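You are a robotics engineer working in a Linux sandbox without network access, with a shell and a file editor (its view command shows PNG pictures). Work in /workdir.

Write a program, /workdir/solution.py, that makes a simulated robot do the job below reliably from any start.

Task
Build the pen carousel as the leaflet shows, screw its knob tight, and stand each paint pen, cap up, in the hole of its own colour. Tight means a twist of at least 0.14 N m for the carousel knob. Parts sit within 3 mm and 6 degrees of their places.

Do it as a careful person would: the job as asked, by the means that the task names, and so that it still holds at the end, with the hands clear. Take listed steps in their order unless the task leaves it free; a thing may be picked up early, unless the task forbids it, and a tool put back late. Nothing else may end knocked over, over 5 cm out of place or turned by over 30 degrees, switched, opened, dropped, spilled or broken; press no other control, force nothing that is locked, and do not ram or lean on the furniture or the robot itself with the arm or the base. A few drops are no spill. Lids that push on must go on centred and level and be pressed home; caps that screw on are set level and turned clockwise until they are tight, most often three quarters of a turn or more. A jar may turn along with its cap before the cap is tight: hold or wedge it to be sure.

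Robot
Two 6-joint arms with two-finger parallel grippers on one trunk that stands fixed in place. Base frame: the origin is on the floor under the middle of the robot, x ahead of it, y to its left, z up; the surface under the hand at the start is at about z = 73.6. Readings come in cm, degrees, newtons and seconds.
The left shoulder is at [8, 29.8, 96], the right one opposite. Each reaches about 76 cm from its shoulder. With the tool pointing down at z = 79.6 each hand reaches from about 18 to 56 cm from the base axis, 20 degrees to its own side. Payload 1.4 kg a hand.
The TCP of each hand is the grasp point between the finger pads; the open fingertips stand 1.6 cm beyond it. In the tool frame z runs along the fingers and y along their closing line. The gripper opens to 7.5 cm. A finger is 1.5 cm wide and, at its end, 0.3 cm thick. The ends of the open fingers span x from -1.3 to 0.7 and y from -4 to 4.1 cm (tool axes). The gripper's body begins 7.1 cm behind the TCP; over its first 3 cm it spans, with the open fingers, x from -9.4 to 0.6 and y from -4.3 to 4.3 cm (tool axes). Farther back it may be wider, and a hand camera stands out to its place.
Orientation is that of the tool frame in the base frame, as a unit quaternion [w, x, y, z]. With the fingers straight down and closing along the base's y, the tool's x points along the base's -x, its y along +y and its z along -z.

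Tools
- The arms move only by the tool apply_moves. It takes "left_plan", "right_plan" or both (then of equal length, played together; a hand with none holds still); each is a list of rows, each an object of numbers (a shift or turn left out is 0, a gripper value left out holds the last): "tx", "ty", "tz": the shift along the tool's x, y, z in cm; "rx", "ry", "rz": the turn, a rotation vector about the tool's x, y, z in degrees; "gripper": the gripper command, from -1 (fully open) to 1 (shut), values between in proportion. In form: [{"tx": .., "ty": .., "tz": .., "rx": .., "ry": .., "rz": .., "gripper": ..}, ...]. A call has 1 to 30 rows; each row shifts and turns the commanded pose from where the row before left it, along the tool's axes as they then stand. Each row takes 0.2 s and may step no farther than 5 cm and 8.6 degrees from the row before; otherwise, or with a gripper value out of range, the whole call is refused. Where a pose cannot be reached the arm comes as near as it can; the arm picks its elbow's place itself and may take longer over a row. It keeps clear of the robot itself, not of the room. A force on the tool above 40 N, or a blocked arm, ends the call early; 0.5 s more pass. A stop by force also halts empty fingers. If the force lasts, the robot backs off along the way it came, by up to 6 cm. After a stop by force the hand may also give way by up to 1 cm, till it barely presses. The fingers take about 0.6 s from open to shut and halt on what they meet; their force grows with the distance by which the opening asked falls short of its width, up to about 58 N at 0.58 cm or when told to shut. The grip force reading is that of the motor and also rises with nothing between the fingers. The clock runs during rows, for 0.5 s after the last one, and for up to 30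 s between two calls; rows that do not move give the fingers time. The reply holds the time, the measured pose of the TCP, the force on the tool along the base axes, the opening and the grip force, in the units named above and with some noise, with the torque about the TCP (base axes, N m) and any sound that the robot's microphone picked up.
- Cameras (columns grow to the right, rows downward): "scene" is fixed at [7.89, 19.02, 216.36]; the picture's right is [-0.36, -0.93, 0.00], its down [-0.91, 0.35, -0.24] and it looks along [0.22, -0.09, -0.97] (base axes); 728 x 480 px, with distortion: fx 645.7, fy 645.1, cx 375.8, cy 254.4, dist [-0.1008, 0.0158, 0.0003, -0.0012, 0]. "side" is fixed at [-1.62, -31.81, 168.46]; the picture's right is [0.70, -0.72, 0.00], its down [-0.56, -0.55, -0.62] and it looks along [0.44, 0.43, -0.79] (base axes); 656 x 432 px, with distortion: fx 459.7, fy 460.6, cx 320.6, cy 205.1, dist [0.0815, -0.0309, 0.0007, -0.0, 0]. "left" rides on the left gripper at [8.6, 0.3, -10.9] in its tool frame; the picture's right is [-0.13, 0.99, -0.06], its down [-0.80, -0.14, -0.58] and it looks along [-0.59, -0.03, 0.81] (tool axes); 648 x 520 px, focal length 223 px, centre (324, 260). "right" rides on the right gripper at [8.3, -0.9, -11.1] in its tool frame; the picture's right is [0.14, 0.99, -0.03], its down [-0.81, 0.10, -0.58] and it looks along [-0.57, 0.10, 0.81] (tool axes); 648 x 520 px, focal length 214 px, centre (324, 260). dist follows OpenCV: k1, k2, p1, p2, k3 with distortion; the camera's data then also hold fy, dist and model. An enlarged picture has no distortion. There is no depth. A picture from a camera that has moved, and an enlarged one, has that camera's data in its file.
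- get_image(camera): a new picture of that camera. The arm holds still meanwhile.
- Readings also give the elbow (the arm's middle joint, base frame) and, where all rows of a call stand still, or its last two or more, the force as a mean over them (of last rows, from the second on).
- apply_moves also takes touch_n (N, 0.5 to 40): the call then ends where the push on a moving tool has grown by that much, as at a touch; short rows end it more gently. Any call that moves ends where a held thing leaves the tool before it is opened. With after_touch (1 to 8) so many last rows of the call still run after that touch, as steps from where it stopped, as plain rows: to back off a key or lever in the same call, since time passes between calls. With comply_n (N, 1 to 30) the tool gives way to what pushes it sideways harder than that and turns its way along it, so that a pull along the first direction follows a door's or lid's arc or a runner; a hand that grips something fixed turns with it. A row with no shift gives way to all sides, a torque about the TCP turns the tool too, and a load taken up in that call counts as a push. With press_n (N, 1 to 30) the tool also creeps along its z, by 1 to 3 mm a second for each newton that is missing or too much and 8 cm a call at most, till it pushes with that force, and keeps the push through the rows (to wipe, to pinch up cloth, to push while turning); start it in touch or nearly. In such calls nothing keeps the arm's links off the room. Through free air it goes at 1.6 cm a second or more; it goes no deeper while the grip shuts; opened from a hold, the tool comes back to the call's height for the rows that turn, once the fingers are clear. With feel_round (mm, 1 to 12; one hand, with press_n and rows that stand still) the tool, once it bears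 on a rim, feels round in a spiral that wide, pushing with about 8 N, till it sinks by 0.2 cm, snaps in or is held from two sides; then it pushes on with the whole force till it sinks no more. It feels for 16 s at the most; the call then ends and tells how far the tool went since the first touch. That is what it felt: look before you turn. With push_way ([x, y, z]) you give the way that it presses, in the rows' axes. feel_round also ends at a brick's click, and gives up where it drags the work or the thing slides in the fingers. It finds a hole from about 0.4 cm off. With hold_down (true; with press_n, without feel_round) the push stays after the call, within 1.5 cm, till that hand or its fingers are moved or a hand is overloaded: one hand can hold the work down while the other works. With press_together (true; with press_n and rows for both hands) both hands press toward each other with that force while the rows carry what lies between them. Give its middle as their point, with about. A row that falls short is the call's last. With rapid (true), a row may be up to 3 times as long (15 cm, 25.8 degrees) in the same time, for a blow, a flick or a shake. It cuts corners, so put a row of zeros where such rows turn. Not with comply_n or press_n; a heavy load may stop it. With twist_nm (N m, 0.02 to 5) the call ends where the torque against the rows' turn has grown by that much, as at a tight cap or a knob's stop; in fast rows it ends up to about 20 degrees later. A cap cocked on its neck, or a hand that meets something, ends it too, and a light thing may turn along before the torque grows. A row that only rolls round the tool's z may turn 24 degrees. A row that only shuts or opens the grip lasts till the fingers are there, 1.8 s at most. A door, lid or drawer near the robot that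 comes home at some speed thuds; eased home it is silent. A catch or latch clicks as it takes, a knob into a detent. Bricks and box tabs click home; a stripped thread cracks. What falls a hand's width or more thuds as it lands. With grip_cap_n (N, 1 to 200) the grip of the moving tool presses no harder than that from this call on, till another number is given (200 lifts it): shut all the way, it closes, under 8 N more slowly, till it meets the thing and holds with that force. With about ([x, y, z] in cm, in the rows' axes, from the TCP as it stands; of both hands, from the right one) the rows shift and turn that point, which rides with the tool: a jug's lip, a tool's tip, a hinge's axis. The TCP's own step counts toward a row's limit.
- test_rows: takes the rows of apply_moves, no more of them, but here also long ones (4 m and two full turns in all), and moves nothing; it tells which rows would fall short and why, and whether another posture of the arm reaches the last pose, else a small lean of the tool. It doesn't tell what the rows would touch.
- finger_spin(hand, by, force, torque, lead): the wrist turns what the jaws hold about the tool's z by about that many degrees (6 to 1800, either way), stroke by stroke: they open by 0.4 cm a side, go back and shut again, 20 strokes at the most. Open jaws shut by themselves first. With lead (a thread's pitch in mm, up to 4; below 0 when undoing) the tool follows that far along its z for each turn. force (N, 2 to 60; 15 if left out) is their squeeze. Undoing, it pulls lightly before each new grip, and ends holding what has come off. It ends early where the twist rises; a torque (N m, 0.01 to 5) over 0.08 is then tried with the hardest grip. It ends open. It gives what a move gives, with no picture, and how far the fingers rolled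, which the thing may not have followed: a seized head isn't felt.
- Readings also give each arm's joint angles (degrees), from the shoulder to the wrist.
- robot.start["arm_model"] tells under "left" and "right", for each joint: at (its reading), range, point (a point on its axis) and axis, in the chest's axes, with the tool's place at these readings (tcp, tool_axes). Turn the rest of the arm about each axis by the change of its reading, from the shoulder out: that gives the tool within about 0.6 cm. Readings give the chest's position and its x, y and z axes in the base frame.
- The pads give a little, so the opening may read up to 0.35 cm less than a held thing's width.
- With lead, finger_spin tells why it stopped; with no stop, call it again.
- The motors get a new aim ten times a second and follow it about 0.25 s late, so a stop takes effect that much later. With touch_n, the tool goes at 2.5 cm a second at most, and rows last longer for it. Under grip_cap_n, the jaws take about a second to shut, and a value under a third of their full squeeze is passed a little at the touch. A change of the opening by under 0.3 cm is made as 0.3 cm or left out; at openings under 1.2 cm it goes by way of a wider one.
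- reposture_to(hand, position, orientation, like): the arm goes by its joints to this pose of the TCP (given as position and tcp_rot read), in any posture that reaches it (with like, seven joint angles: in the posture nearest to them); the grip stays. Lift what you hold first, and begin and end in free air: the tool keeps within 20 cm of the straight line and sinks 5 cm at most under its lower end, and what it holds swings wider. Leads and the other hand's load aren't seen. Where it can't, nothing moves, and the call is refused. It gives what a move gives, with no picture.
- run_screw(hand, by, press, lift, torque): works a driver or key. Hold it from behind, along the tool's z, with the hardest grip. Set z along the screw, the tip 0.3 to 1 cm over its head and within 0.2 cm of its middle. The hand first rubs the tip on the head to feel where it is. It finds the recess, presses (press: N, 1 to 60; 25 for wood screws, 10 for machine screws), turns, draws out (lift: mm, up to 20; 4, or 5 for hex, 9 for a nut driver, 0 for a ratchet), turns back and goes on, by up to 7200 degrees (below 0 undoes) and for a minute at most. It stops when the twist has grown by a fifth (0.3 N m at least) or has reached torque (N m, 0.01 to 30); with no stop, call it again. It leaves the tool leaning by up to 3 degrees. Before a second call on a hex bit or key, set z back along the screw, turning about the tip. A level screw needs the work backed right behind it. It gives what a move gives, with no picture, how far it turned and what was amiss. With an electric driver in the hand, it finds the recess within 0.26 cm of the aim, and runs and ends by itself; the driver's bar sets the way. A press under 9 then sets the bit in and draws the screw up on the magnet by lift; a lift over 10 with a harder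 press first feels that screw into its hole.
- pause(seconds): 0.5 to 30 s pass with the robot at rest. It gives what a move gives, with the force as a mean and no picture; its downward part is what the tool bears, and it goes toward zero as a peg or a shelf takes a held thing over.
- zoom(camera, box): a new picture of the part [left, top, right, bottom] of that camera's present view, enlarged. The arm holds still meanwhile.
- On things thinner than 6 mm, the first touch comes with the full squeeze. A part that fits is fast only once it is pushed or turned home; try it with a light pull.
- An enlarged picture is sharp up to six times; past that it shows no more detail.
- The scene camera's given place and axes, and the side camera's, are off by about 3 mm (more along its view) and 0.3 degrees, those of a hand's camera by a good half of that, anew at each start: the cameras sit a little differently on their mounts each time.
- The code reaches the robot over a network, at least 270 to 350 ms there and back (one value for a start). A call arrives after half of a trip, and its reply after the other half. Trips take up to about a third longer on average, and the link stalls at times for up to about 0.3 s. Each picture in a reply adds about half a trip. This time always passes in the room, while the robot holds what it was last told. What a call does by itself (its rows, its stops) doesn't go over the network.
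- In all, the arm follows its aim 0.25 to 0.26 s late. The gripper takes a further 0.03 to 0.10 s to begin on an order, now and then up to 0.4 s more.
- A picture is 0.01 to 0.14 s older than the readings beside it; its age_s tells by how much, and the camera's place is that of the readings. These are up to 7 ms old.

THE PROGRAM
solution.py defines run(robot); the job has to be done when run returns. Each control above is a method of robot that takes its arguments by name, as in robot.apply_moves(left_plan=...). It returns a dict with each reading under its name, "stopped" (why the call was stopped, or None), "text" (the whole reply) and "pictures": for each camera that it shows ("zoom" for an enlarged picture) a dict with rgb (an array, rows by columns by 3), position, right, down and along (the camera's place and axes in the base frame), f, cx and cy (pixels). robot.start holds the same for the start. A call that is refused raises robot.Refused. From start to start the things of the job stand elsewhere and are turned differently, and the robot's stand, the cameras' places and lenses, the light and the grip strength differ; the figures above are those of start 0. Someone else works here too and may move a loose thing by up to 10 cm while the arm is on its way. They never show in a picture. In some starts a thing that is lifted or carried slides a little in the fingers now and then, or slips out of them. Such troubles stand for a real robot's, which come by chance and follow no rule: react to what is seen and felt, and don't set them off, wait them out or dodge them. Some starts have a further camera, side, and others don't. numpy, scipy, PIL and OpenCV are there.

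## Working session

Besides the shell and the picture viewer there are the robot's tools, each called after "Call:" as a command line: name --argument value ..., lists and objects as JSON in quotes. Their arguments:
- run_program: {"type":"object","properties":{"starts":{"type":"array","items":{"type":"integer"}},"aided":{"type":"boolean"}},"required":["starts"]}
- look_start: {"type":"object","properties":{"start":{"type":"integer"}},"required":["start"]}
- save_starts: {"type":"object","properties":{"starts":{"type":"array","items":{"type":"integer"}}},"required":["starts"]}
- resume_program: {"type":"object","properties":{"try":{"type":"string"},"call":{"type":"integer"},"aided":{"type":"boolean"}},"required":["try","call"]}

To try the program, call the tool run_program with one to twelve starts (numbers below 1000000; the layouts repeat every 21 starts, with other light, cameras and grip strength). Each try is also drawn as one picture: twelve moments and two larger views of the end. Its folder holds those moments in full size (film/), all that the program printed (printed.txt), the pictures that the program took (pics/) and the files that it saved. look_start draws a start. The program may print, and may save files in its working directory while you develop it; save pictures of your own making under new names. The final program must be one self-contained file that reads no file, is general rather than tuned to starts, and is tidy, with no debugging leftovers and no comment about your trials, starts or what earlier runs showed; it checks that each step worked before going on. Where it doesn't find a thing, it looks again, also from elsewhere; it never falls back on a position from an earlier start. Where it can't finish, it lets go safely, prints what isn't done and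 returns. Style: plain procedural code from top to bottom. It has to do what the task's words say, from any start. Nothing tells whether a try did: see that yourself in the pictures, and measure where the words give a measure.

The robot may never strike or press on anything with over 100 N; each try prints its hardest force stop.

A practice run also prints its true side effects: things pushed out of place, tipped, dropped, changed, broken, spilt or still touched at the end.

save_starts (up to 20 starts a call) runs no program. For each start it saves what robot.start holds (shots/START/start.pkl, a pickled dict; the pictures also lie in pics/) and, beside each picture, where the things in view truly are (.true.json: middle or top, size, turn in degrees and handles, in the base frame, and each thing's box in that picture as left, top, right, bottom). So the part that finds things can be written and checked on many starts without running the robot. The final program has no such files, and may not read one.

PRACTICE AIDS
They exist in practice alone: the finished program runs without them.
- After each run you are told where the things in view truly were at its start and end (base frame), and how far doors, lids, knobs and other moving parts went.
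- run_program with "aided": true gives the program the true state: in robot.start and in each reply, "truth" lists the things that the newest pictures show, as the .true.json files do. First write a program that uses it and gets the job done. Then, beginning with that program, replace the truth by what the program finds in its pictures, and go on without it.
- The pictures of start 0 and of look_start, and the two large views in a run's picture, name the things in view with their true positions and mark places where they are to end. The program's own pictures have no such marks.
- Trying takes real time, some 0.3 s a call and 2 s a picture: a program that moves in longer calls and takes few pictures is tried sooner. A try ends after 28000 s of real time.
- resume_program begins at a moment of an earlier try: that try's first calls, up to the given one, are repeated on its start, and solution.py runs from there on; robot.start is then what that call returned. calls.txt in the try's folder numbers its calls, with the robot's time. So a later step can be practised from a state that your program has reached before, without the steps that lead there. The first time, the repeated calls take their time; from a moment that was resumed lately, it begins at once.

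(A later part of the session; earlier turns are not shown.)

```bash
cd /workdir && cat src/75_survey.py src/80_handle.py
```

```text
# ---------------------------------------------------------------- looking round

# Viewpoints of a hand: behind the carousel's base, to the hand's own side, above the mat, lean, and yaw to its own side.
VIEWPOINTS = [(-19, 30, 23, 10, 0), (-7, 32, 27, 35, 30), (-2, 24, 22, 40, -25), (-15, 18, 26, 20, -40),
              (-3, 14, 23, 25, 10), (-21, 10, 22, 5, 25), (-11, 6, 28, 45, -10), (-2, 2, 22, 35, 35),
              (-14, -2, 22, 20, 0), (-5, 0, 25, 45, -30), (-19, 16, 22, 35, 45), (-11, 26, 22, 15, -15)]


def parked(hand):
    return tool_pose(shoulder(hand) + 24 * heading(85 * SIDE[hand]) + 6 * UP, 85 * SIDE[hand], 15)


def travel(job, hand, goal, opening=None, load=None):
    """Takes a hand to a pose on a way that keeps clear of all things; tells whether it arrived."""
    for _ in range(3):
        way = route(job, hand, aim_of(job, hand), goal, opening or gap(job, hand), load)
        if way is None or load and not holding(job, load):
            break
        if glide(job, hand, way, opening=opening, give=0.8):
            return True
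    return False


def holding(job, load):
    return abs(gap(job, load.hand) + 0.1 - width_of(job, load.name)) < 0.45


def park(job, hand):
    return norm((aim_of(job, hand) - parked(hand))[:3, 3]) < 6 or travel(job, hand, parked(hand), WIDE_OPEN)


def swing_to(job, hand, goal):
    """Takes a hand to a pose by its joints, high above the table."""
    return glide(job, hand, joint_path(job, hand, aim_of(job, hand), goal)[1:], give=0.8)


def whole_view(job):
    return take_view(job, "scene", (0, 0, *job.lenses["scene"]["rgb"].shape[1::-1]))


def overviews(job):
    """Enlarged views from the scene camera that cover the mat and the table round it."""
    middles = [(x, y, 0) for x in (-14, 10) for y in (-36, -12, 12, 36)] + [(26, 0, 0)]
    return [look_at(job, "scene", middle, 18.5) for middle in apply(job.base, middles)]


def tour(job, offset):
    """Plain views from both hands at all viewpoints, shifted by an offset, and some enlarged ones of the base."""
    plain, enlarged = [], []
    for hand, side in SIDE.items():
        for i, (x, y, z, lean, yaw) in enumerate(VIEWPOINTS):
            point = apply(job.base, np.add([x, side * y, z], offset))
            azimuth = bearing_of(point - shoulder(hand))
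            poses = tool_pose(point - np.outer(sorted(range(-12, 30), key=abs), heading(azimuth)), azimuth + side * yaw, lean)
            poses = poses[np.isfinite(strain(job, hand, poses))]
            if len(poses) and swing_to(job, hand, poses[0]):
                plain.append(take_view(job, hand))
                if i % 5 == 3:
                    enlarged.append(look_at(job, hand, apply(job.base, 7 * UP), 11))
        swing_to(job, hand, parked(hand))
    return plain, enlarged


def survey(job):
    """Calibrates the arms and cameras and finds the base, the mat, the pens and the parts; tells whether it could."""
    for hand in SIDE:
        swing_to(job, hand, parked(hand))
    for offset in ((0, 0, 0), (-3, 2, 2), (2, -2, 3)):
        whole = whole_view(job)
        if not find_base(job, [whole]):
            continue
        find_mat(job, [whole])
        above = overviews(job)
        plain, enlarged = tour(job, offset)
        if calibrate(job, above + plain, enlarged + [whole]) and measure_base(job, above + plain + enlarged):
            find_mat(job, above)
            balance(job, above + plain + [whole])
            job.ground = whole.ground
            find_pens(job, above + plain)
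        if job.racks:
            find_parts(job, list(SEATS), above + plain + [whole])
            return True
    return False


def search(job, name, thorough):
    """Looks for a thing anew, from above and, if thorough, from the hands too."""
    if all(park(job, hand) for hand in SIDE):
        views = overviews(job) + [whole_view(job)]
        if thorough:
            views += tour(job, [*RANDOM.uniform(-3, 3, 2), 3])[0]
        balance(job, views)
        if name in PENS:
            find_pen(job, name, views)
        else:
            find_parts(job, [part for part in SEATS if part not in job.poses], views)


def screens_for(job, name):
    """The things that may hide a thing, as shapes with their sized poses."""
    return [(SHAPES[other], sized(pose, job.scale)) for other, pose in things(job, name)]


def close_view(job, camera, name, pose):
    return look_at(job, camera, middle_of(job, name, pose), size_of(job, name) + 1.3)


def sighted(job, name, guesses, views, spread):
    """The pose near a guess at which the views show a thing; None if the last of them doesn't show it there."""
    fit = locate(SHAPES[name], guesses, job.scale, [altered(view, screens=screens_for(job, name)) for view in views], spread)
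    return fit.pose if fit.found[-1] > 0.25 else None


def note_wheel(job, pose):
    """Turns the wheel and its pens about the spindle to match a pose seen; gives that motion."""
    wheel = job.poses["colour wheel"]
    motion = to_pose(to_six(spun_like(wheel, pose) @ inv(wheel)))
    for name in ["colour wheel"] + PENS:
        if name in job.poses and upright(job.poses[name]) and norm((job.poses[name] - wheel)[:2, 3]) < 7:
            job.poses[name] = motion @ job.poses[name]
    return motion


def follow_wheel(job):
    """Sees from above, by its holes and their colours, how the wheel is turned; gives its motion since last seen."""
    wheel = job.poses["colour wheel"]
    view = altered(close_view(job, "scene", "colour wheel", wheel), ground=job.ground)
    pose = sighted(job, "colour wheel", wheel @ turn("z", [0, -10, 10]), [view], [0.15, 0.15, 0.05, 0, 0, 3, 0])
    if pose is None:
        return None
    poses = pose @ turn("z", np.arange(0, 360, 30))
    patches = job.scale * (HOLES + 1.06 * heading(np.arange(0, 360, 30))[:, None])
    misses = [np.fmin(norm(tints(view, apply(pose, patches)) - PEN_TINTS), 0.8).mean() for pose in poses]
    return note_wheel(job, poses[np.argmin(misses) if min(misses) < misses[0] - 0.12 else 0])


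# ---------------------------------------------------------------- picking up and putting down

def rise(job, hand, height, step=2.0):
    glide(job, hand, [raised(job, hand, aim_of(job, hand), height)], step)


def let_go(job, hand):
    set_fingers(job, hand, gap(job, hand) + 0.9)
    rise(job, hand, 5)


def reach_down(job, hand, tool):
    """Brings the open fingers down round a thing; tells whether nothing was in their way."""
    glide(job, hand, [lifted(tool, 2.4)], 1.0, touch_n=6)
    if sink_to(job, hand, tool, 0.1) < 0.5:
        return True
    rise(job, hand, 4)
    return False


def pick_up(job, hold):
    """Takes a close look at a thing, grips it and lifts it a little; tells whether the hand then holds it."""
    hand, name, planned = hold.hand, hold.name, hold.tool @ hold.grip
    opening = min(width_of(job, name) + np.clip(hold.room + 0.4, 0.8, 2), WIDE_OPEN)
    if not (park(job, OTHER[hand]) and travel(job, hand, raised(job, hand, hold.tool, 8.5), opening)):
        return False
    guess = spun_like(planned, job.poses.pop(name))
    views = [close_view(job, hand, name, guess)]
    glide(job, hand, [lifted(hold.tool, 3.3)], 1.5)
    views.append(close_view(job, hand, name, guess))
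    tilt, spin = (0.7, 4 * (name == "colour wheel")) if guess[2, 2] > 0.998 else (5, 5)
    pose = sighted(job, name, [guess], views, [0.35, 0.35, 0.2, tilt, tilt, spin, 0])
    if pose is None:
        return False
    tool = spun_like(pose, planned) @ inv(hold.grip)
    if not reach_down(job, hand, tool):
        return False
    hold.grip = inv(tool_now(job, hand)) @ pose
    set_fingers(job, hand, 0, grip_cap_n=GRIP_FORCE)
    if not holding(job, hold):
        let_go(job, hand)
        return False
    rise(job, hand, 4, 0.8)
    return holding(job, hold)


def measure_grip(job, load, view):
    """Sees, in the load's views and this one, how it sits in the fingers: about as thought, or else slid or swung."""
    back = inv(tool_now(job, load.hand))
    load.views.append(altered(view, pose=back @ view.pose, hands=[(np.eye(4), gap(job, load.hand) + 0.6)],
                              screens=[(shape, back @ pose) for shape, pose in screens_for(job, load.name)]))
    shape, fits, to_beat = altered(SHAPES[load.name], pivot=apply(inv(load.grip), [0, 0, 1.1])[2] / job.scale), [], 0
    for slide, side, pivot in ((0.2, 0.15, 0.8), (0.5, 0.03, 0.4), (0.1, 0.03, 10), (0.5, 0.03, 5)):
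        guess, spin = fits[0].pose if fits else load.grip, side * (20 if load.name == "colour wheel" else 5)
        fits.append(locate(shape, [guess], job.scale, load.views, [slide, side, slide, spin, pivot, spin, 0]))
        if fits[-1].found.max() > 0.22 and fits[-1].length > to_beat:
            load.grip, to_beat = fits[-1].pose, 1.1 * fits[-1].length


def lower(job, hand, tool, foot):
    """Lowers the tool to a pose, wiggling the foot of its load in where it catches; tells whether it got there."""
    catches, stride = 0, 0.9
    for step in range(16):
        left, caught = apply(tool, foot) - apply(tool_now(job, hand), foot), held_up(job, hand)
        if -left[2] < 0.25 + 0.02 * step + 0.3 * bool(caught):
            return True
        if catches > 4 or gap(job, hand) < 0.5 or norm(left[:2]) > 0.8:
            break
        if caught:
            catches, stride = catches + 1, 0.9
            spiral = (0.3 + 0.1 * catches) * np.sin(np.linspace(0, np.pi, 25))[:, None] * heading(45.0 * np.arange(25))
            send(job, hand, shift(spiral - 0.6 * UP) @ read_pose(job.reply, hand))
        else:
            glide(job, hand, [shift(max(left[2], -stride) * job.base[:3, 2]) @ aim_of(job, hand)], 0.4, touch_n=5)
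            stride *= 2
    return False


def carry_over(job, load, site):
    """Carries a thing to above a site and sees how it sits by then; gives the hold for setting it down, or None."""
    for _ in range(3):
        hold = best_holds(job, load.hand, load.name, site, load.grip[None])[0]
        if hold.cost == np.inf or not travel(job, load.hand, lifted(hold.tool, site.clear), load=load):
            return None
        load.views = []
        measure_grip(job, load, close_view(job, load.hand, load.name, tool_now(job, load.hand) @ load.grip))
        if norm((load.grip - hold.grip)[:3, 3]) < 0.8 and angle_between(load.grip[:3, 2], hold.grip[:3, 2]) < 6:
            break
    return hold


def aim_at(job, load, site):
    """Takes a close look at a thing just above its holder; gives the site's pose as it appears from there."""
    view = look_at(job, load.hand, middle_of(job, load.name, site.pose) + site.entry * UP, size_of(job, load.name) + 2.5)
    measure_grip(job, load, view)
    target = site.pose
    if site.holder == "colour wheel":
        wheel = job.poses[site.holder]
        seen = sighted(job, site.holder, wheel @ turn("z", [0, -6, 6]), [view], [0.1, 0.1, 0.05, 0, 0, 1.6, 0])
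        if seen is not None:
            target, site.pose = seen @ inv(wheel) @ site.pose, note_wheel(job, seen) @ site.pose
    return target


def ease_in(job, hand, tool, foot):
    """Sinks to a pose in tiny steps, steering the foot of the load; gives up before it drags what it may land on."""
    most_lag = above_command(job, hand) + 0.6
    for _ in range(10):
        miss = apply(tool, foot) - apply(tool_now(job, hand), foot)
        if -miss[2] < 0.1 or job.reply["stopped"] or norm(miss[:2]) > 0.45 or above_command(job, hand) > most_lag:
            break
        nudge(job, hand, np.r_[np.clip(0.5 * miss[:2], -0.08, 0.08), -0.25])
    return -miss[2] < 0.2


def set_in(job, load, site):
    """Brings a thing into a site without letting go; tells whether it got there."""
    hand, hold = load.hand, carry_over(job, load, site)
    if hold is None:
        return False
    target = hold.tool @ hold.grip

    def tool_above(height):
        return shift(height * job.base[:3, 2]) @ spun_like(target, tool_now(job, hand) @ load.grip) @ inv(load.grip)

    if not glide(job, hand, [tool_above(site.clear - 0.3), tool_above(site.entry + 1.6)], 1.0, touch_n=6):
        return False
    if site.holder == "colour wheel":
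        sink_to(job, hand, tool_above(site.entry + 0.7), 0.2, load.grip[:3, 3])
        # The soft arm yields away from its shoulder when the pen touches, so the near side of the hole is the safer one.
        target = shift(0.08 * heading(bearing_of(shoulder(hand) - target[:3, 3]))) @ aim_at(job, load, site)
        sink_to(job, hand, tool_above(site.entry + 0.25), 0.08, load.grip[:3, 3])
        if not ease_in(job, hand, tool_above(site.entry - 0.7), load.grip[:3, 3]):
            return False
    else:
        target = aim_at(job, load, site) if site.holder else target
        sink_to(job, hand, tool_above(site.entry + 0.45), 0.09 if site.holder else 0.3, load.grip[:3, 3])
    return lower(job, hand, tool_above(hold.early + 0.05), load.grip[:3, 3])


def put_down(job, load, site):
    """Sets a thing down at a site or, failing that, at a spare one; lets go and sees where it then is."""
    hand, name = load.hand, load.name
    for attempt in range(9):
        if attempt > 4:
            site = min(spare_sites(job, name, attempt > 6), default=site,
                       key=lambda spare: best_holds(job, hand, name, spare, load.grip[None])[0].cost + RANDOM.uniform())
        if set_in(job, load, site) or not holding(job, load):
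            break
        rise(job, hand, 2)
    else:
        nudge(job, hand, (job.mat_z - tool_now(job, hand)[2, 3]) * UP, touch_n=5)
    if name == "knob" and site.holder and holding(job, load):
        start_thread(job, hand)
    released = tool_now(job, hand) @ load.grip
    guesses = [spun_like(site.pose, released), released]
    let_go(job, hand)
    slide, spin = (0.08, 0) if site.holder else (0.4, 5)
    for _ in range(2):
        view = close_view(job, hand, name, guesses[0])
        pose = sighted(job, name, guesses, [view], [slide, slide, 0.25, 1, 1, 6 if name == "colour wheel" else spin, 0])
        if pose is not None:
            job.poses[name] = pose
            break
        rise(job, hand, 4)


def bring(job, name, sites_of):
    """Puts a thing at one of the sites that a function lists for it; tells whether it was seen there in the end."""
    searches, aside = 0, []
    for job.setbacks in range(12):
        if name not in job.poses:
            searches += 1
            search(job, name, searches > 1)
            if name not in job.poses and searches > 3:
                break
            continue
        goals, pose = sites_of(job, name), job.poses[name]
        for goal in goals:
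            if norm((pose - goal.pose)[:3, 3]) < 0.55 and angle_between(pose[:3, 2], goal.pose[:3, 2]) < 5:
                job.poses[name] = spun_like(goal.pose, pose)
                return all(bring(job, pen, rack_sites) for pen in aside)
        hold, site = plan_move(job, name, goals)
        if hold is None:
            pens = [pen for pen in PENS if pen in job.poses and name in SEATS and norm((job.poses[pen] - pose)[:2, 3]) < 15]
            aside += sorted(pens, key=lambda pen: norm((job.poses[pen] - pose)[:2, 3]))[:1]
            if not (pens and bring(job, aside[-1], wheel_sites)):
                del job.poses[name]
        elif pick_up(job, hold):
            searches = 0
            motion = follow_wheel(job) if site.holder == "colour wheel" else None
            put_down(job, hold, site if motion is None else site_at(job, name, motion @ site.pose, site.holder, site.entry, site.slack))
    return False
```

```bash
cd /workdir && cat src/85_knob.py src/88_run.py dev/common.py dev/d1.py tools/mk.sh
```

```text
# ---------------------------------------------------------------- screwing the knob

def turn_on_spindle(job, hand, angle, step=8.0, **options):
    """Turns a hand about the spindle, as far as the arm allows; tells whether nothing stopped it."""
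    angles = np.linspace(0, angle, int(abs(angle) / step) + 2)[1:]
    poses = job.base @ turn("z", angles) @ inv(job.base) @ aim_of(job, hand)
    poses = poses[:np.cumprod(np.isfinite(strain(job, hand, poses) + strain(job, hand, lifted(poses, 3)))).sum()]
    return send(job, hand, reading_for(job, hand, poses), **options)


def start_thread(job, hand):
    """Presses the knob lightly onto its stud and gives it a first turn."""
    nudge(job, hand, -0.9 * UP, 0.3)
    turn_on_spindle(job, hand, -80, 5)
    nudge(job, hand, np.clip(tool_now(job, hand)[2, 3] - aim_of(job, hand)[2, 3], 0, 1) * UP)


def best_stroke(job):
    """The hand that can turn the knob farthest in one go, with its poses along that stroke, 10 degrees apart."""
    usable = (LEANS >= 0) & (LEANS <= 55)
    grips, strokes = grips_for(job, "knob", higher=0.15)[usable], []
    for hand in SIDE:
        facing = turn("z", bearing_of(job.base[:3, 3] - shoulder(hand)))
        tools = spun_like(job.poses["knob"], facing) @ SPINS @ inv(grips)[:, None]
        fine = np.isfinite(strain(job, hand, lifted(tools, -1), 1.5) + strain(job, hand, lifted(tools, 3), 1.5))
        for lean, poses, row in zip(LEANS[usable], tools, fine):
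            before, after = np.cumprod(row[17:9:-1]).sum(), np.cumprod(row[18:26]).sum()
            merit = before + after - strain(job, hand, poses[18]) - ((lean - 22) / 12) ** 2
            strokes.append((merit, hand, poses[18 - before:18 + after]))
    return max(strokes, key=lambda stroke: stroke[0])[1:]


def twist(job, hand):
    return job.reply[hand + "_wrist_torque"][2]


def final_twist(job, hand, stroke, force):
    """Turns the knob on in small steps; gives the torque that it took, beyond that of the empty hand."""
    readings = []
    set_fingers(job, hand, width_of(job, "knob") + 1.5)
    start = stroke[max(len(stroke) // 2 - 4, 0)]
    turn_on_spindle(job, hand, wrap(bearing_of(start[:3, 1]) - bearing_of(aim_of(job, hand)[:3, 1])))
    for step in range(19):
        if step == 5:
            set_fingers(job, hand, 0, grip_cap_n=force)
        turn_on_spindle(job, hand, -4, 3)
        readings.append(twist(job, hand))
        taken = np.mean(sorted(readings[5:] + [0, 0, 0])[-3:]) - np.mean(readings[:5])
        if step > 6 and taken > TIGHT + 0.08:
            break
    return taken


def tighten(job):
    """Screws the knob down stroke by stroke; tells whether it then is tight and seen on its seat."""
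    hand, stroke = best_stroke(job)
    opening, force, tight = width_of(job, "knob") + 1.5, GRIP_FORCE, False
    seat = job.base @ shift(job.scale * SEATS["knob"] * UP)
    if len(stroke) < 3 or not (park(job, OTHER[hand]) and travel(job, hand, lifted(stroke[0], 3), opening)):
        return False
    travel_left, angle = job.poses.pop("knob")[2, 3] - seat[2, 3], 10 * (len(stroke) - 1)
    for turned in np.arange(0, 16, angle / 360):
        sunk = min(PITCH * turned, travel_left)
        glide(job, hand, [lifted(stroke[0], -sunk)], 1.0)
        set_fingers(job, hand, 0, grip_cap_n=force)
        if gap(job, hand) < 2:
            break
        if turned < 1.2:
            nudge(job, hand, -0.6 * UP)
        free = turn_on_spindle(job, hand, -angle, twist_nm=0.2)
        if turned > 3 and (not free or twist(job, hand) > 0.15):
            taken = final_twist(job, hand, stroke, force)
            tight = taken > TIGHT + 0.04
            force = min(force + 6 * (taken > 0.09), 50)
        if tight:
            break
        set_fingers(job, hand, opening)
        turn_on_spindle(job, hand, wrap(bearing_of(stroke[0][:3, 1]) - bearing_of(aim_of(job, hand)[:3, 1]) - 90) + 90)
    let_go(job, hand)
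    pose = sighted(job, "knob", [seat, lifted(seat, 0.8)], [close_view(job, hand, "knob", seat)], [0.08, 0.08, 0.25, 1, 1, 0, 0])
    if pose is not None:
        job.poses["knob"] = pose
    return tight and pose is not None and pose[2, 3] < seat[2, 3] + 0.45


# ---------------------------------------------------------------- the job

def new_job(robot):
    lenses = robot.start["pictures"]
    job = SimpleNamespace(robot=robot, lenses=lenses, joints={}, play=dict.fromkeys(SIDE, 0.0), poses={}, racks=[],
                          errors=dict.fromkeys(SIDE, 0 * ERROR_SPREAD), scale=1.0, mat_z=TABLE_Z + MAT_THICKNESS, setbacks=0)
    job.command = {hand: read_pose(robot.start, hand) for hand in SIDE}
    job.mount = {camera: inv(job.command.get(camera, np.eye(4))) @ camera_pose(lenses[camera]) for camera in [*SIDE, "scene"]}
    job.true_mount = dict(job.mount)
    take_readings(job, robot.start)
    return job


def do_job(job):
    """Goes through the leaflet's steps; gives what isn't done."""
    if not survey(job):
        return "nothing is built: the base or the pens were not found"
    for name in SEATS:
        if not bring(job, name, home_sites):
            return f"the {name} and all that follows it are not in place"
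    if not any((("knob" in job.poses or bring(job, "knob", home_sites)) and tighten(job)) for _ in range(3)):
        return "the knob is not tight and the pens are not in place"
    if not any(all(park(job, hand) for hand in SIDE) and follow_wheel(job) is not None for _ in range(3)):
        return "the wheel's colours were not seen and the pens are not in place"
    left_over = []
    for step in (PENS[:6], PENS[6:]):
        left_over += [pen for pen in sorted(step, key=lambda pen: job.poses.get(pen, job.base)[1, 3]) if not bring(job, pen, home_sites)]
    return left_over and "not in place: " + ", ".join(left_over)


def run(robot):
    job = new_job(robot)
    undone = do_job(job)
    if job.racks:
        for hand in SIDE:
            park(job, hand)
    print("Not done: " + undone if undone else "The carousel is built, its knob is tight and the pens stand in their holes.")


# ---- dev helpers
import pickle, time, faulthandler, resource, os, traceback
np.set_printoptions(precision=2, suppress=True, linewidth=200)
try: resource.setrlimit(resource.RLIMIT_CPU, (2500, 2520))
except ValueError: pass
_fh = open('hang.txt', 'w')
def watchdog(seconds): faulthandler.dump_traceback_later(seconds, exit=True, file=_fh)
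watchdog(9000)
DEV = SimpleNamespace(calls=0, views=0, truth={}, t0=time.time(), job=None, aim=None)
def log(*a):
    with open('log.txt', 'a') as f: print(f'[{DEV.calls} v{DEV.views - 1}]', *[round(float(x), 2) if isinstance(x, (float, np.floating)) else x for x in a], file=f)
class Proxy:
    def __init__(s, robot): s.r = robot; s.start = robot.start; s.Refused = robot.Refused
    def __getattr__(s, name):
        def call(**kw):
            r = getattr(s.r, name)(**kw); DEV.calls += 1
            for t in r.get('truth') or []: DEV.truth[t['name'].replace(' paint', '')] = dict(t, at=DEV.calls)
            if 'left_position' in r:
                with open('moves.txt', 'a') as f:
                    for h in SIDE:
                        if h + '_plan' in kw or kw.get('hand') == h:
                            more = {k: v for k, v in r.items() if not k.startswith(('left_', 'right_', 'chest')) and k not in ('t', 'text', 'pictures', 'stopped', 'truth') and 'joints allow' not in k}
                            print(DEV.calls, h[0], len(kw.get(h + '_plan', [])), {k: v for k, v in kw.items() if 'plan' not in k} or '', r[h + '_position'], 'lag', (DEV.job.command[h] - read_pose(r, h))[:3, 3], 'F', r.get(h + '_mean force', r[h + '_force']), 'M', r[h + '_wrist_torque'], 'gap', r[h + '_finger_gap'], r[h + '_gripper_force'], ('miss', apply(tool_at(DEV.job, h, read_pose(r, h)), DEV.aim[1]) - apply(*DEV.aim))[1] if DEV.aim else '', r['stopped'] or '', more or '', file=f)
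                            if r['stopped'] or more: log('  !!', r['stopped'], more)
            return r
        return call
_take_view = take_view
def take_view(job, camera, box=None):
    view = _take_view(job, camera, box)
    d = dict(vars(view)); d['rgb'] = cv2.imencode('.jpg', view.rgb[..., ::-1], [cv2.IMWRITE_JPEG_QUALITY, 97, cv2.IMWRITE_JPEG_SAMPLING_FACTOR, cv2.IMWRITE_JPEG_SAMPLING_FACTOR_444])[1]; d['tag'] = DEV.calls; d['truth'] = dict(DEV.truth)
    with open('views.pkl', 'ab') as f: pickle.dump(d, f)
    view.index = DEV.views; DEV.views += 1
    return view
def checkpoint(job, name):
    with open('cps.pkl', 'ab') as f: pickle.dump(({k: v for k, v in vars(job).items() if k not in ('robot', 'lenses', 'reply')}, DEV.calls, name), f)
def restore(robot, run, call):
    job = SimpleNamespace(robot=Proxy(robot), lenses=pickle.load(open(f'/workdir/runs/{run}/lenses.pkl', 'rb')), reply=robot.start); DEV.job = job
    pickle.dump(job.lenses, open('lenses.pkl', 'wb'))
    with open(f'/workdir/runs/{run}/cps.pkl', 'rb') as f:
        for _ in range(1000):
            d, DEV.calls, name = pickle.load(f)
            if DEV.calls == call: vars(job).update(d); return job
def vs_truth(name, pose):
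    t = DEV.truth.get(name)
    return f"truth d{middle_of(DEV.job, name, pose) - t['centre']} tilt {t['tilt']}" if t and t['at'] == DEV.calls else ''
def spy(after=None, before=None):
    def deco(name):
        f = globals()[name]
        def g(*a, **k):
            pre = before(*a, **k) if before else None
            r = f(*a, **k)
            if after: after(r, pre, *a, **k)
            return r
        globals()[name] = g
    return deco
def _lean(g): return round(np.degrees(np.arctan2(-g[0, 2], -g[2, 2])))
def _new(job, pre, robot): job.robot = Proxy(robot); DEV.job = job; pickle.dump(job.lenses, open('lenses.pkl', 'wb'))
spy(_new)('new_job')
DEV.fits = []
spy(lambda r, pre, *a, **k: DEV.fits.append(r))('locate')
spy(lambda r, pre, *a: log('bundle miss', r[1], len(a[2])))('adjust_bundle')
spy(lambda r, pre, job: (checkpoint(job, 'survey'), log('survey', r, r and (to_six(job.base), round(job.scale, 3), job.mat_edges, [n for n in [*SEATS, *PENS] if n not in job.poses]))))('survey')
spy(lambda r, pre, job, n, f: log('done' if r else 'FAILED', n, 'tries', job.setbacks, 'cpu', time.process_time(), 'wall', time.time() - DEV.t0, 'MB', resource.getrusage(0).ru_maxrss // 1000),
    lambda job, n, f: (checkpoint(job, n), log('BRING', n, f.__name__)))('bring')
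spy(lambda r, pre, job, n, goals: log(' plan', r[0] and (r[0].hand, _lean(r[0].grip), round(float(r[0].cost), 1), round(float(r[0].room), 1), r[1].holder, r[1].pose[:3, 3])))('plan_move')
spy(lambda r, pre, job, n, guesses, views, spread: log('  sighted' if r is not None else '  UNSEEN', n, views[-1].camera[0], DEV.fits[-1].found, 'moved', middle_of(job, n, DEV.fits[-1].pose) - middle_of(job, n, guesses[0]), to_six(inv(guesses[0]) @ DEV.fits[-1].pose)[3:], vs_truth(n, DEV.fits[-1].pose)))('sighted')
spy(lambda r, pre, job, load, view: log('  grip' if load.grip is DEV.fits[-4].pose else '  GRIP', np.array([f.found[0] for f in DEV.fits[-4:]]), np.array([round(f.length, 1) for f in DEV.fits[-4:]]), 'moved', (tool_now(job, load.hand) @ (load.grip - pre))[:3, 3], to_six(load.grip @ inv(pre))[3:], 'gap', gap(job, load.hand), vs_truth(load.name, tool_now(job, load.hand) @ load.grip)), lambda job, load, *a: load.grip)('measure_grip')
spy(lambda r, pre, job, hand, tool, foot: log('  lowered' if r else '  STUCK', DEV.calls - pre, apply(tool_now(job, hand), foot) - apply(tool, foot)), lambda *a: DEV.calls)('lower')
spy(lambda r, pre, job, hand, tool: r or log('  BLOCKED', (tool_now(job, hand) - tool)[:3, 3]))('reach_down')
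spy(lambda r, pre, *a, **k: r or log('  NO TRAVEL'))('travel')
spy(lambda r, pre, job, hold: r or log('  NO PICK gap', gap(job, hold.hand)))('pick_up')
spy(lambda r, pre, job, n, thorough: log(' SEARCH', n, thorough, n in job.poses and (job.poses[n][:3, 3], job.poses[n][:3, 2], vs_truth(n, job.poses[n]))), lambda job, n, t: checkpoint(job, 'search'))('search')
spy(lambda r, pre, job, hand, stroke, force: log('  final twist', r, force))('final_twist')
spy(lambda r, pre, job: log('tightened', r, DEV.calls - pre[1]), lambda job: (checkpoint(job, 'tighten'), DEV.calls))('tighten')
spy(lambda r, pre, job: log('  wheel turned', None if r is None else to_six(r)[5]))('follow_wheel')
spy(lambda r, pre, job: (checkpoint(job, 'end'), log('END', r)))('do_job')
def _aim(a): DEV.aim = a
spy(lambda *a, **k: _aim(None), lambda job, hand, pose, within, point=(0, 0, 0): _aim((pose, point)))('sink_to')
spy(lambda *a, **k: _aim(None), lambda job, hand, tool, foot: _aim((tool, foot)))('lower')
spy(lambda *a, **k: _aim(None), lambda job, hand, tool, foot: _aim((tool, foot)))('ease_in')
spy(lambda r, pre, job, hand, tool, foot: log('  eased' if r else '  MISSED', DEV.calls - pre, apply(tool_now(job, hand), foot) - apply(tool, foot)), lambda *a: DEV.calls)('ease_in')
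import fcntl, ctypes
_lock = open('/tmp/heavy%d.lock' % (os.getpid() % 2), 'w')
def _unlock(*a, **k): ctypes.CDLL('libc.so.6').malloc_trim(0); fcntl.flock(_lock, fcntl.LOCK_UN)
for _n in ('calibrate', 'measure_base', 'find_pens', 'find_parts', 'plan_move'): spy(_unlock, lambda *a, **k: fcntl.flock(_lock, fcntl.LOCK_EX))(_n)


# ---- dev: drop things on purpose and record views
def drop(job, name, rng, lo=0.1, hi=1.0):
    if name not in job.poses: return
    goals = home_sites(job, name) if name in SEATS or job.poses.get('colour wheel', job.base)[2, 3] > job.mat_z + 3 else [site_at(job, name, job.base @ shift([-7, 0, 3]))]
    hold, site = plan_move(job, name, goals)
    if hold is None or not pick_up(job, hold): return
    h2 = best_holds(job, hold.hand, name, site, hold.grip[None])[0]
    way = route(job, hold.hand, aim_of(job, hold.hand), lifted(h2.tool, site.clear), gap(job, hold.hand), hold)
    if way is None: return let_go(job, hold.hand)
    steps = in_steps([job.command[hold.hand], *reading_for(job, hold.hand, np.array(way))], 3.0)
    k = int(rng.uniform(lo, hi) * len(steps))
    first = max(k - 20, 0)
    if first: send(job, hold.hand, steps[:first])
    rows = []
    for i, pose in enumerate(steps[first:k + 3], first):
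        change = np.round(to_six(inv(job.command[hold.hand]) @ pose) * ROW_GRAIN) / ROW_GRAIN
        rows.append(dict(zip(("tx", "ty", "tz", "rx", "ry", "rz"), change.tolist())))
        if i >= k: rows[-1]['gripper'] = -1
        job.command[hold.hand] = job.command[hold.hand] @ to_pose(change)
    take_readings(job, job.robot.apply_moves(**{hold.hand + '_plan': rows}))
    if job.reply['stopped']: job.command[hold.hand] = read_pose(job.reply, hold.hand)
    log('DROP', name, k, len(steps), (tool_at(job, hold.hand, steps[min(k, len(steps) - 1)]) @ hold.grip)[:3, 3])
def record(job, tag):
    for hand in SIDE: park(job, hand)
    a = DEV.views
    overviews(job); whole_view(job); tour(job, [*RANDOM.uniform(-3, 3, 2), 3])
    job.span = (a, DEV.views); checkpoint(job, tag)
    for n in [*SEATS, *PENS]:
        if n not in job.poses and n in DEV.truth: log('DROP rest', n, DEV.truth[n]['centre'], DEV.truth[n]['tilt'], DEV.calls - DEV.truth[n]['at'])
def run(robot):
    job = new_job(robot)
    survey(job)
    rng = np.random.default_rng(int(job.scale * 1e5))
    pens = list(rng.permutation(PENS))
    if rng.uniform() < 0.4:
        for name in ['thrust bearing', 'short spacer', 'long spacer', 'brass collar', 'knob', 'nib dish']: drop(job, name, rng)
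        record(job, 'rec1')
        for name in ['pen tray', 'colour wheel']: drop(job, name, rng)
        for name in pens[:5]: drop(job, str(name), rng, 0.05, 0.8)
        record(job, 'rec2')
    else:
        for name in list(SEATS)[:4]: bring(job, name, home_sites)
        for name in list(SEATS)[4:]: drop(job, name, rng, 0.5)
        record(job, 'rec1')
        follow_wheel(job)
        for name in pens[:6]: bring(job, str(name), home_sites)
        for name in pens[6:]: drop(job, str(name), rng, 0.05)
        record(job, 'rec2')
#!/bin/sh
cd /workdir; cat src/[0-8]*.py dev/common.py "$@" > solution.py; python3 -m py_compile solution.py
```

```bash
cd /workdir && cat src/60_find.py
```

```text
# ---------------------------------------------------------------- finding things

def middle_of(job, name, pose):
    return apply(pose, UP * job.scale * SHAPES[name].height / 2)


def size_of(job, name):
    return job.scale * np.hypot(SHAPES[name].radius, SHAPES[name].height / 2)


def upright(pose):
    return bool(pose[2, 2] > 0.7)


def reversed_pose(job, name, pose):
    return pose @ shift(job.scale * SHAPES[name].height * UP) @ turn("x", 180)


def hole_depth(job):
    """How deep a pen goes into the wheel, on the mat or on the spindle."""
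    return job.scale * (HOLES[0, 2] + (SEATS["colour wheel"] - PEN_SEAT) * (job.poses["colour wheel"][2, 3] > job.mat_z + 3))


def off_mat(job, points):
    """How far points lie outside the mat's outline; negative within it."""
    local = apply(inv(job.base), points)[..., :2]
    return (np.concatenate([local, -local], -1) - job.mat_edges).max(-1)


def things(job, without=None):
    """The names and poses of all things whose places are known."""
    return [(name, pose) for name, pose in [("base", job.base), *job.poses.items()] if name != without]


def within(job, some_things, points):
    """Which points lie in one of the things or just beside it."""
    found = np.zeros(points.shape[:-1], bool)
    for name, pose in some_things:
        local = apply(inv(pose), points) / job.scale
        for _, radius, bottom, top in SHAPES[name].tubes + [0, 0.3, -0.3, 0.3]:
            found |= (norm(local[..., :2]) < radius) & (local[..., 2] > bottom) & (local[..., 2] < top)
    return found


def mat_grid(job, step, margin):
    return apply(job.base, grid(*(np.arange(-job.mat_edges[k + 2] - margin, job.mat_edges[k] + margin, step) for k in (0, 1))))


def balance(job, views):
    """Notes the mat's colour in each view, as the grey that other colours are judged against."""
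    for view in views:
        pixels = project(view, mat_grid(job, 2, -1))
        pixels = pixels[in_picture(view, pixels)]
        view.ground = np.median(sample(view.rgb, pixels) if len(pixels) > 40 else view.rgb[::8, ::8].reshape(-1, 3), 0) + 1


def to_tints(rgb, ground):
    return np.log(rgb / ground + 0.1) @ [[1 / 3, 1, -0.5], [1 / 3, 0, 1], [1 / 3, -1, -0.5]]


def tints(view, points):
    """The colours at points of a balanced view (see TINTS); NaN outside the picture."""
    pixels = project(view, points)
    return np.where(in_picture(view, pixels)[..., None], to_tints(sample(view.rgb, pixels), view.ground), np.nan)


def off_colour(tint, views, points):
    """How far, from 0 to 1, the colours at points are from a tint."""
    misses = norm((np.array([tints(view, points) for view in views]) - tint) * [0.8, 1, 1])
    return (np.nansum(np.clip(misses - 0.3, 0, 1), 0) + 0.1) / (np.isfinite(misses).sum(0) + 0.3)


def peaks(score, count, apart):
    """The highest values of an image and their pixels."""
    score, found = score.copy(), []
    for _ in range(count):
        _, value, _, pixel = cv2.minMaxLoc(score)
        found.append((value, np.array(pixel)))
        cv2.circle(score, pixel, int(apart), -9, -1)
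    return found


def round_spots(view, radii, z, count):
    """The best circles of each radius that a view shows at height z, as (score, radius, middle)."""
    zoom = min(1, 2.5 / min(radii))
    near = np.zeros(PLAN_SIZE[::-1], np.uint8)
    cv2.circle(near, to_plan(view.pose[:3, 3]).astype(int).tolist(), int(1.5 * (view.pose[2, 3] - z) / PLAN_STEP), 1, -1)
    plan = plan_view(view, view.rgb, z)
    x, y, w, h = cv2.boundingRect(near * plan[..., 1])
    if min(w, h) < 40:
        return []
    field, spots = edge_field(SimpleNamespace(rgb=plan[y:y + h, x:x + w]), zoom), []
    for radius in radii:
        size = radius * zoom / PLAN_STEP
        down, across = np.mgrid[-int(size) - 3:int(size) + 4, -int(size) - 3:int(size) + 4]
        ring = np.exp(-2 * (np.hypot(across, down) - size) ** 2 + 2j * np.arctan2(down, across))
        votes = (cv2.filter2D(field[..., 0], -1, ring.real) + cv2.filter2D(field[..., 1], -1, ring.imag)) / np.float32(np.abs(ring).sum())
        spots += [(score, radius, from_plan((pixel + 0.5) / zoom - 0.5 + [x, y], z)) for score, pixel in peaks(votes, count, size)]
    return spots


def find_base(job, views):
    """Finds the carousel's base roughly, as the best dark disc of its size."""
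    spots = []
    for view in views:
        for score, radius, middle in round_spots(view, SHAPES["base"].radius * np.arange(0.88, 1.13, 0.03), job.mat_z + 0.8, 2):
            rings = middle + radius * np.multiply.outer([0.7, 1.2], heading(np.arange(0, 360, 10)))
            inside, outside = np.median(sample(view.rgb[..., 0], project(view, rings)), 1)
            spots.append((score * (inside < 0.9 * outside), radius, middle))
    score, radius, middle = max(spots, key=lambda spot: spot[0], default=(0, 0, 0))
    if score > 0.55:
        job.scale, job.base = radius / SHAPES["base"].radius, shift(middle - 0.8 * UP)
    return score > 0.55


def mat_edge(job, views, angle, about_at, half_length):
    """Where the grey mat gives way to the wooden table along a heading from the base, and how sharply."""
    distances = about_at + np.arange(-4, 4, 0.1)
    points = apply(job.base @ turn("z", angle), grid(distances, half_length * np.linspace(-1, 1, 60)))
    total, count = 0, 1e-3
    for view in views:
        pixels = project(view, points)
        warmth, seen = np.log(sample(view.rgb, pixels) + 10.0) @ [1, 0, -1], in_picture(view, pixels)
        total += ((warmth[:, 4:] - warmth[:, :-4]) * (seen[:, 4:] & seen[:, :-4])).sum(0)
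        count += (seen[:, 4:] & seen[:, :-4]).sum(0)
    return (total / count).max(), distances[2 + (total / count).argmax()]


def find_mat(job, views):
    """Turns the base's frame square with the mat, and measures how far the mat reaches behind, left, ahead and right."""
    job.base = job.base @ turn("z", max(np.arange(-45, 45, 0.3), key=lambda angle: mat_edge(job, views, angle + 180, 19.5, 35)))
    sides = ((0, 13.5, 35), (90, 40.5, 15), (180, 19.5, 35), (270, 40.5, 15))
    job.mat_edges = np.array([mat_edge(job, views, *side)[1] for side in sides])


def measure_base(job, views):
    """Measures the base's pose and, on it, the size of all the parts."""
    near = nearest_views(views, apply(job.base, 6 * UP), 9, 8)
    fits = [locate(SHAPES["base"], [job.base], job.scale * share, near, [0.6, 0.6, 0.8, 0.3, 0.3, 0, 0.02])
            for share in np.arange(0.92, 1.04, 0.016)]
    fit = max(fits, key=lambda fit: fit.found.mean())
    fit = fit_shape(SHAPES["base"], fit.pose, fit.scale, near, [0.3, 0.3, 0.3, 1, 1, 0, 0.02])
    job.base, job.scale, job.mat_z = fit.pose, fit.scale, fit.pose[2, 3]
    return fit.found.mean() > 0.45


def likeness(name, view):
    """How much each pixel of a view has a part's colour rather than the mat's, from 0 to 1."""
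    found, tint = to_tints(view.rgb, view.ground), np.array(TINTS[name])
    along = found @ unit(tint)
    beside = norm(found - along[..., None] * unit(tint))
    return np.float32(np.clip(1.5 * along / max(norm(tint), 0.3) - 0.4, 0, 1) * np.exp(-(beside / 0.35) ** 2))


def colour_blobs(job, name, views):
    """Points in space that many views show in a part's colour, and that no known thing accounts for."""
    points = np.float32(mat_grid(job, 0.6, 10) + np.arange(-0.6, 15, 0.6)[:, None, None, None] * UP)
    total, count = 0, 3
    for view in views:
        pixels = project(view, points)
        total, count = total + sample(likeness(name, view), pixels), count + in_picture(view, pixels)
    blur = size_of(job, name) / 0.6
    blobs = (gaussian_filter((total / count) ** 2, blur / 3) - gaussian_filter((total / count) ** 2, blur)) * on_table(job, points)
    blobs[blobs > 0.01] *= ~within(job, things(job), points[blobs > 0.01])
    return [points[blobs[:, y, x].argmax(), y, x] for _, (x, y) in peaks(blobs.max(0), 3, 1.3 * blur)]


def silhouette_scores(job, name, views, poses):
    """How well a part's colour ends at its outline in the views, at each of some poses."""
    ways, scores = heading(np.arange(0, 360, 20))[:, :2], 0
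    points = apply_all(sized(poses, job.scale), SHAPES[name].points[::len(SHAPES[name].points) // 70])
    for view in views:
        pixels, reach = project(view, points), 0.25 * pixels_per_cm(view, poses[0, :3, 3])
        rim = np.take_along_axis(pixels, (pixels @ ways.T).argmax(1)[..., None], 1)
        rim, image = np.array([rim, (rim + np.roll(rim, 1, 1)) / 2]), cv2.GaussianBlur(likeness(name, view), (0, 0), reach / 2)
        scores += (sample(image, rim - reach * ways) - sample(image, rim + reach * ways)).mean((0, 2)) / len(views)
    return scores


def floors_under(job, name, view, spot):
    """The heights of the flat surfaces, a part's seat among them, that the ray from a camera through a spot meets."""
    mat, beyond = apply(job.base, apply(inv(job.base), spot) * [1, 1, 0])[2], off_mat(job, at_height(view, spot, job.mat_z + 1))
    floors = [mat] * bool(beyond < 0.7) + [mat - MAT_THICKNESS] * bool(beyond > 0)
    decks = [(pose, *SHAPES[other].tubes[0, [1, 3]]) for other, pose in things(job) if other in LARGE]
    for pose, radius, height in decks + [(rack, 8, RACK_TOP) for rack in job.racks] + [(job.base, 1, SEATS[name])]:
        middle = apply(pose, job.scale * height * UP)
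        if norm((at_height(view, spot, middle[2] + 1) - middle)[:2]) < job.scale * radius:
            floors.append(middle[2])
    return floors


def resting_poses(job, name, view, spot, tipped):
    """The ways that a part seen at a spot may rest there."""
    radius, height, poses = job.scale * SHAPES[name].radius, job.scale * SHAPES[name].height, []
    attitudes = [(0, way) for way in ((0, 10, 20) if name == "colour wheel" else (0,))]
    if tipped:
        attitudes += [(20, way) for way in range(0, 360, 60)] + [(90, way) for way in range(0, 180, 30)]
        attitudes += [(180 - tilt, way + 180) for tilt, way in attitudes if name not in REVERSIBLE]
    for z in floors_under(job, name, view, spot):
        for tilt, way in attitudes:
            rise = height / 2 * abs(np.cos(np.radians(tilt))) + radius * np.sin(np.radians(tilt))
            middle = at_height(view, spot, z + 1.2 * rise) - 0.2 * rise * UP
            poses.append(shift(middle) @ turn("z", way) @ turn("y", tilt) @ shift(-height / 2 * UP))
    return [pose for pose in poses if not within(job, job.poses.items(), middle_of(job, name, pose))]


def likely_spots(job, name, views):
    """Round spots of a part's size and colour that no known thing accounts for, each with the view that shows it."""
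    radius, spots = job.scale * SHAPES[name].radius, []
    for view in views:
        for score, _, middle in round_spots(view, [radius], job.mat_z + 1.2, 12):
            rim = middle + (radius - 0.25) * heading(np.arange(0, 360, 10))
            if on_table(job, middle):
                spots.append((score - 0.6 * off_colour(TINTS[name], [view], rim).mean(), middle, view))
    taken, chosen = [(apply(rack, hole), 2) for rack in job.racks for hole in job.scale * RACK_HOLES], []
    for score, middle, view in sorted(spots, key=lambda spot: -spot[0]):
        if score > 0.2 and len(chosen) < 5 and all(norm((middle - place)[:2]) > room for place, room in taken):
            chosen += [] if within(job, job.poses.items(), middle) else [(middle, view)]
            taken.append((middle, 1.2 * radius))
    return chosen


def weigh_poses(job, name, guesses, views, spread):
    """Fits a part round the most promising guesses, and rates each fit by its edges and colour and by its silhouette."""
    shape, fits = SHAPES[name], []
    skin = shape.points - 0.2 * unit(shape.points - shape.height / 2 * UP)
    poses, scores = map(np.array, zip(*(search_shape(shape, guess, job.scale, views, spread) for guess in guesses)))
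    for best in np.argsort(-scores - 2 * silhouette_scores(job, name, views, poses))[:3 + len(guesses) // 8]:
        fit = fit_shape(shape, poses[best], job.scale, views, spread, 0.15)
        paint = off_colour(TINTS[name], views, apply(sized(fit.pose, job.scale), skin)).mean() * (name not in LARGE)
        fits.append(altered(fit, name=name, merit=(scores[best] + 2 * fit.found.mean()) / 3 - 0.6 * paint,
                            silhouette=silhouette_scores(job, name, views, fit.pose[None])[0]))
    return fits


def find_parts(job, names, views):
    """Looks for parts, upright ones first, tells them apart by shape and colour in all views, and notes their poses."""
    fits, above = [], [view for view in views if view.camera == "scene"]
    for spotters, tipped in ((above, False), (views, False), (views, True))[:1 if len(above) == len(views) else 3]:
        for name in names:
            if name in job.poses or tipped and name in LARGE:
                continue
            rise, tilt = (0.2, 6) if tipped else (0.3, 3) if name in LARGE else (0.1, 0.3)
            spots = likely_spots(job, name, spotters)[:3 if tipped else 5]
            if spotters is views:
                others = [apply(job.base, (job.scale * SEATS[name] + 1) * UP)] + (colour_blobs(job, name, views) if tipped else [])
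                spots += [(spot, above[0]) for spot in others]
            for spot, view in spots:
                near, guesses = nearest_views(views, spot, size_of(job, name), 6), resting_poses(job, name, view, spot, tipped)
                if near and guesses:
                    fits += weigh_poses(job, name, guesses, near, [0.45, 0.45, rise, tilt, tilt, tilt, 0])
        merits = [fit.merit + tipped * (fit.silhouette + 0.05 + 0.05 * (fit.pose[2, 2] > 0.995)) for fit in fits]
        job.finds = [(np.array([fits[i].merit, fits[i].silhouette]), fits[i].name[:5], round(angle_between(fits[i].pose[:3, 2], UP))) for i in np.argsort(merits)[::-1] if fits[i].name not in job.poses][:3] or getattr(job, 'finds', '')
        for merit, fit in sorted(zip(merits, fits), key=lambda pair: -pair[0]):
            if fit.name not in job.poses and merit > 0.6 and not within(job, job.poses.items(), middle_of(job, fit.name, fit.pose)):
                job.poses[fit.name] = fit.pose


def flank_votes(job, views, starts, ends):
    """How well the views show both flanks of a pen whose axis runs between each pair of points."""
    total, count = np.zeros(starts.shape[:-1], np.float32), np.full(starts.shape[:-1], 2, np.float32)
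    for view in views:
        field, flanks = edge_field(view, 1), []
        flank = 0.6 * job.scale * unit(np.cross(starts - view.pose[:3, 3], ends - starts))
        for side in (flank, -flank):
            low, high = project(view, starts + side), project(view, ends + side)
            edges = np.mean([sample(field, pixels) for pixels in np.linspace(np.float32(low), np.float32(high), 6)], 0)
            flanks.append(-(edges * doubled(unit(high - low))).sum(-1))
        weight = in_picture(view, low) * in_picture(view, high) * np.clip(norm(high - low) / 30 - 0.5, 0, 1.5)
        total += weight * np.minimum(*flanks)
        count += weight
    return total / count


def find_pens(job, views):
    """Finds the two racks by their rows of pens, and tells the pens apart by their colours."""
    feet = mat_grid(job, 0.2, 3)
    votes = flank_votes(job, views, feet + 6 * job.scale * UP, feet + 13.3 * job.scale * UP)
    votes = cv2.GaussianBlur(votes, (0, 0), 0.7) - cv2.GaussianBlur(votes, (0, 0), 6)
    racks = []
    for angle in np.arange(0, 180, 1.5):
        steps = apply(turn("z", angle), job.scale * RACK_HOLES / 0.2)
        each = np.array([cv2.warpAffine(votes, np.c_[np.eye(2), step[:2]], votes.shape[::-1]) for step in steps])
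        racks += [(value, feet[y, x], angle) for value, (x, y) in peaks(each.mean(0) + 0.5 * each.min(0), 2, 80)]
    racks.sort(key=lambda rack: -rack[0])
    racks = [racks[0], next(rack for rack in racks if norm(rack[1] - racks[0][1]) > 15)]
    if racks[1][0] < 0.18:
        return
    job.racks = [shift(middle - job.base[:3, 3]) @ job.base @ turn("z", angle) for _, middle, angle in racks]
    poses = np.vstack([rack @ shift(job.scale * RACK_HOLES) for rack in job.racks])
    painted = poses[:, None, :3, 3] + job.scale * np.outer([7, 8.5, 12.9, 13.2], UP)
    seen = np.nanmedian([tints(view, painted) for view in views], (0, 2))
    misses = norm((PEN_TINTS - PEN_TINTS.mean(0))[:, None] - (seen - seen.mean(0))) ** 2
    job.poses.update(zip(PENS, poses[linear_sum_assignment(misses)[1]]))


def on_table(job, points):
    """Which points lie where a thing can come to rest: over the mat or near it, short of the leaflet and the robot."""
    x, _, z = np.moveaxis(apply(inv(job.base), points), -1, 0)
    return (off_mat(job, points) < 14) & (x < job.mat_edges[0] + 3) & (points[..., 0] > 20) & (abs(z - 9) < 10.2)


def pen_planes(job, name, view):
    """Planes that may hold a pen's axis, one beside each long edge with the pen's colour: origin, ray and normal."""
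    tint = TINTS[name] + TOP_LIGHT / 2
    image = np.uint8(np.clip(128 + 150 * to_tints(view.rgb, view.ground) @ unit(tint), 0, 255))
    lines = cv2.createLineSegmentDetector().detect(image)[0]
    ends = rays(view, np.reshape([] if lines is None else lines, (-1, 2, 2)))
    a, b = np.vstack([ends, ends[:, ::-1]]).transpose(1, 0, 2)
    ways, normals = unit(a + b), unit(np.cross(a, b))
    origins = view.pose[:3, 3] + 0.6 * job.scale * normals
    depths = (view.pose[2, 3] - job.mat_z - 2) / np.maximum(-ways[:, 2], 0.5)
    spots = origins + depths[:, None] * ways
    misses = np.fmin(norm((tints(view, spots) - tint) * [0.5, 1, 1]), 2) + ~on_table(job, spots)
    best = np.argsort(2 * misses - np.log(np.minimum(depths * norm(a - b), 8)))[:30]
    return np.stack([origins, ways, normals], 1)[best]


def pen_axes(job, name, views):
    """Lines that may be a pen's axis, the likeliest first, as points and directions: where planes from two views meet."""
    origins, ways, normals = np.vstack([pen_planes(job, name, view) for view in views]).transpose(1, 0, 2)
    depths = ((origins * normals).sum(1) - origins @ normals.T) / (ways @ normals.T + 1e-9)
    points, axes = origins[:, None] + depths[..., None] * ways[:, None], np.cross(normals[:, None], normals)
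    likely = (norm(axes) > 0.3) & (norm(points - points.swapaxes(0, 1)) < 6) & on_table(job, points)
    points, axes = points[likely], unit(axes[likely])
    scores = flank_votes(job, views, points - 3 * axes, points + 3 * axes) - off_colour(TINTS[name] + TOP_LIGHT / 2, views, points)
    best = np.argsort(-scores)[:3000]
    return points[best], axes[best]


def pen_merits(job, name, views, poses):
    """How well the views show a pen's flanks, its colour and the step to its pale band, at each of some poses."""
    points, axes = apply_all(sized(poses, job.scale), PEN_SPOTS), poses[:, None, :3, 2]
    contrast, steps = BAND_TINT - TINTS[name], []
    for view in views:
        seen = tints(view, points + 0.6 * unit(np.cross(axes, np.cross(view.pose[:3, 3] - points, axes))))
        steps.append((seen[:, [-3, -2]] - seen[:, [-4, -1]]) @ contrast / (contrast @ contrast))
    band = np.clip(np.nan_to_num(steps), -0.5, 0.5).mean(0) @ [0.7, 0.3]
    paint = off_colour(TINTS[name] + TOP_LIGHT * norm(axes[..., None, :2]), views, points[:, :-3]).mean(1)
    return flank_votes(job, views, points[:, 0], points[:, -1]) + band - paint


def find_pen(job, name, views):
    """Looks for one pen, however it stands or lies, and notes its pose."""
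    (points, axes), known, best = pen_axes(job, name, views), things(job), 0.5
    untried = ~within(job, known, points)
    for _ in range(14):
        if untried.any():
            point, axis = points[untried][0], axes[untried][0]
            poses = np.vstack([shift(point) @ swing(UP, way) @ shift(np.outer(np.arange(-13, 0, 0.2), UP)) for way in (axis, -axis)])
            near = nearest_views(views, point, 12, 10) or views
            guess = poses[pen_merits(job, name, near, poses).argmax()]
            untried &= ~within(job, [(name, guess)], points)
            pose = locate(SHAPES[name], [guess], job.scale, near, [0.25, 0.25, 0.25, 1.5, 1.5, 1.5, 0]).pose
            merit = pen_merits(job, name, near, pose[None])[0]
            if merit > best and not within(job, known, middle_of(job, name, pose)):
                job.poses[name], best = pose, merit
```

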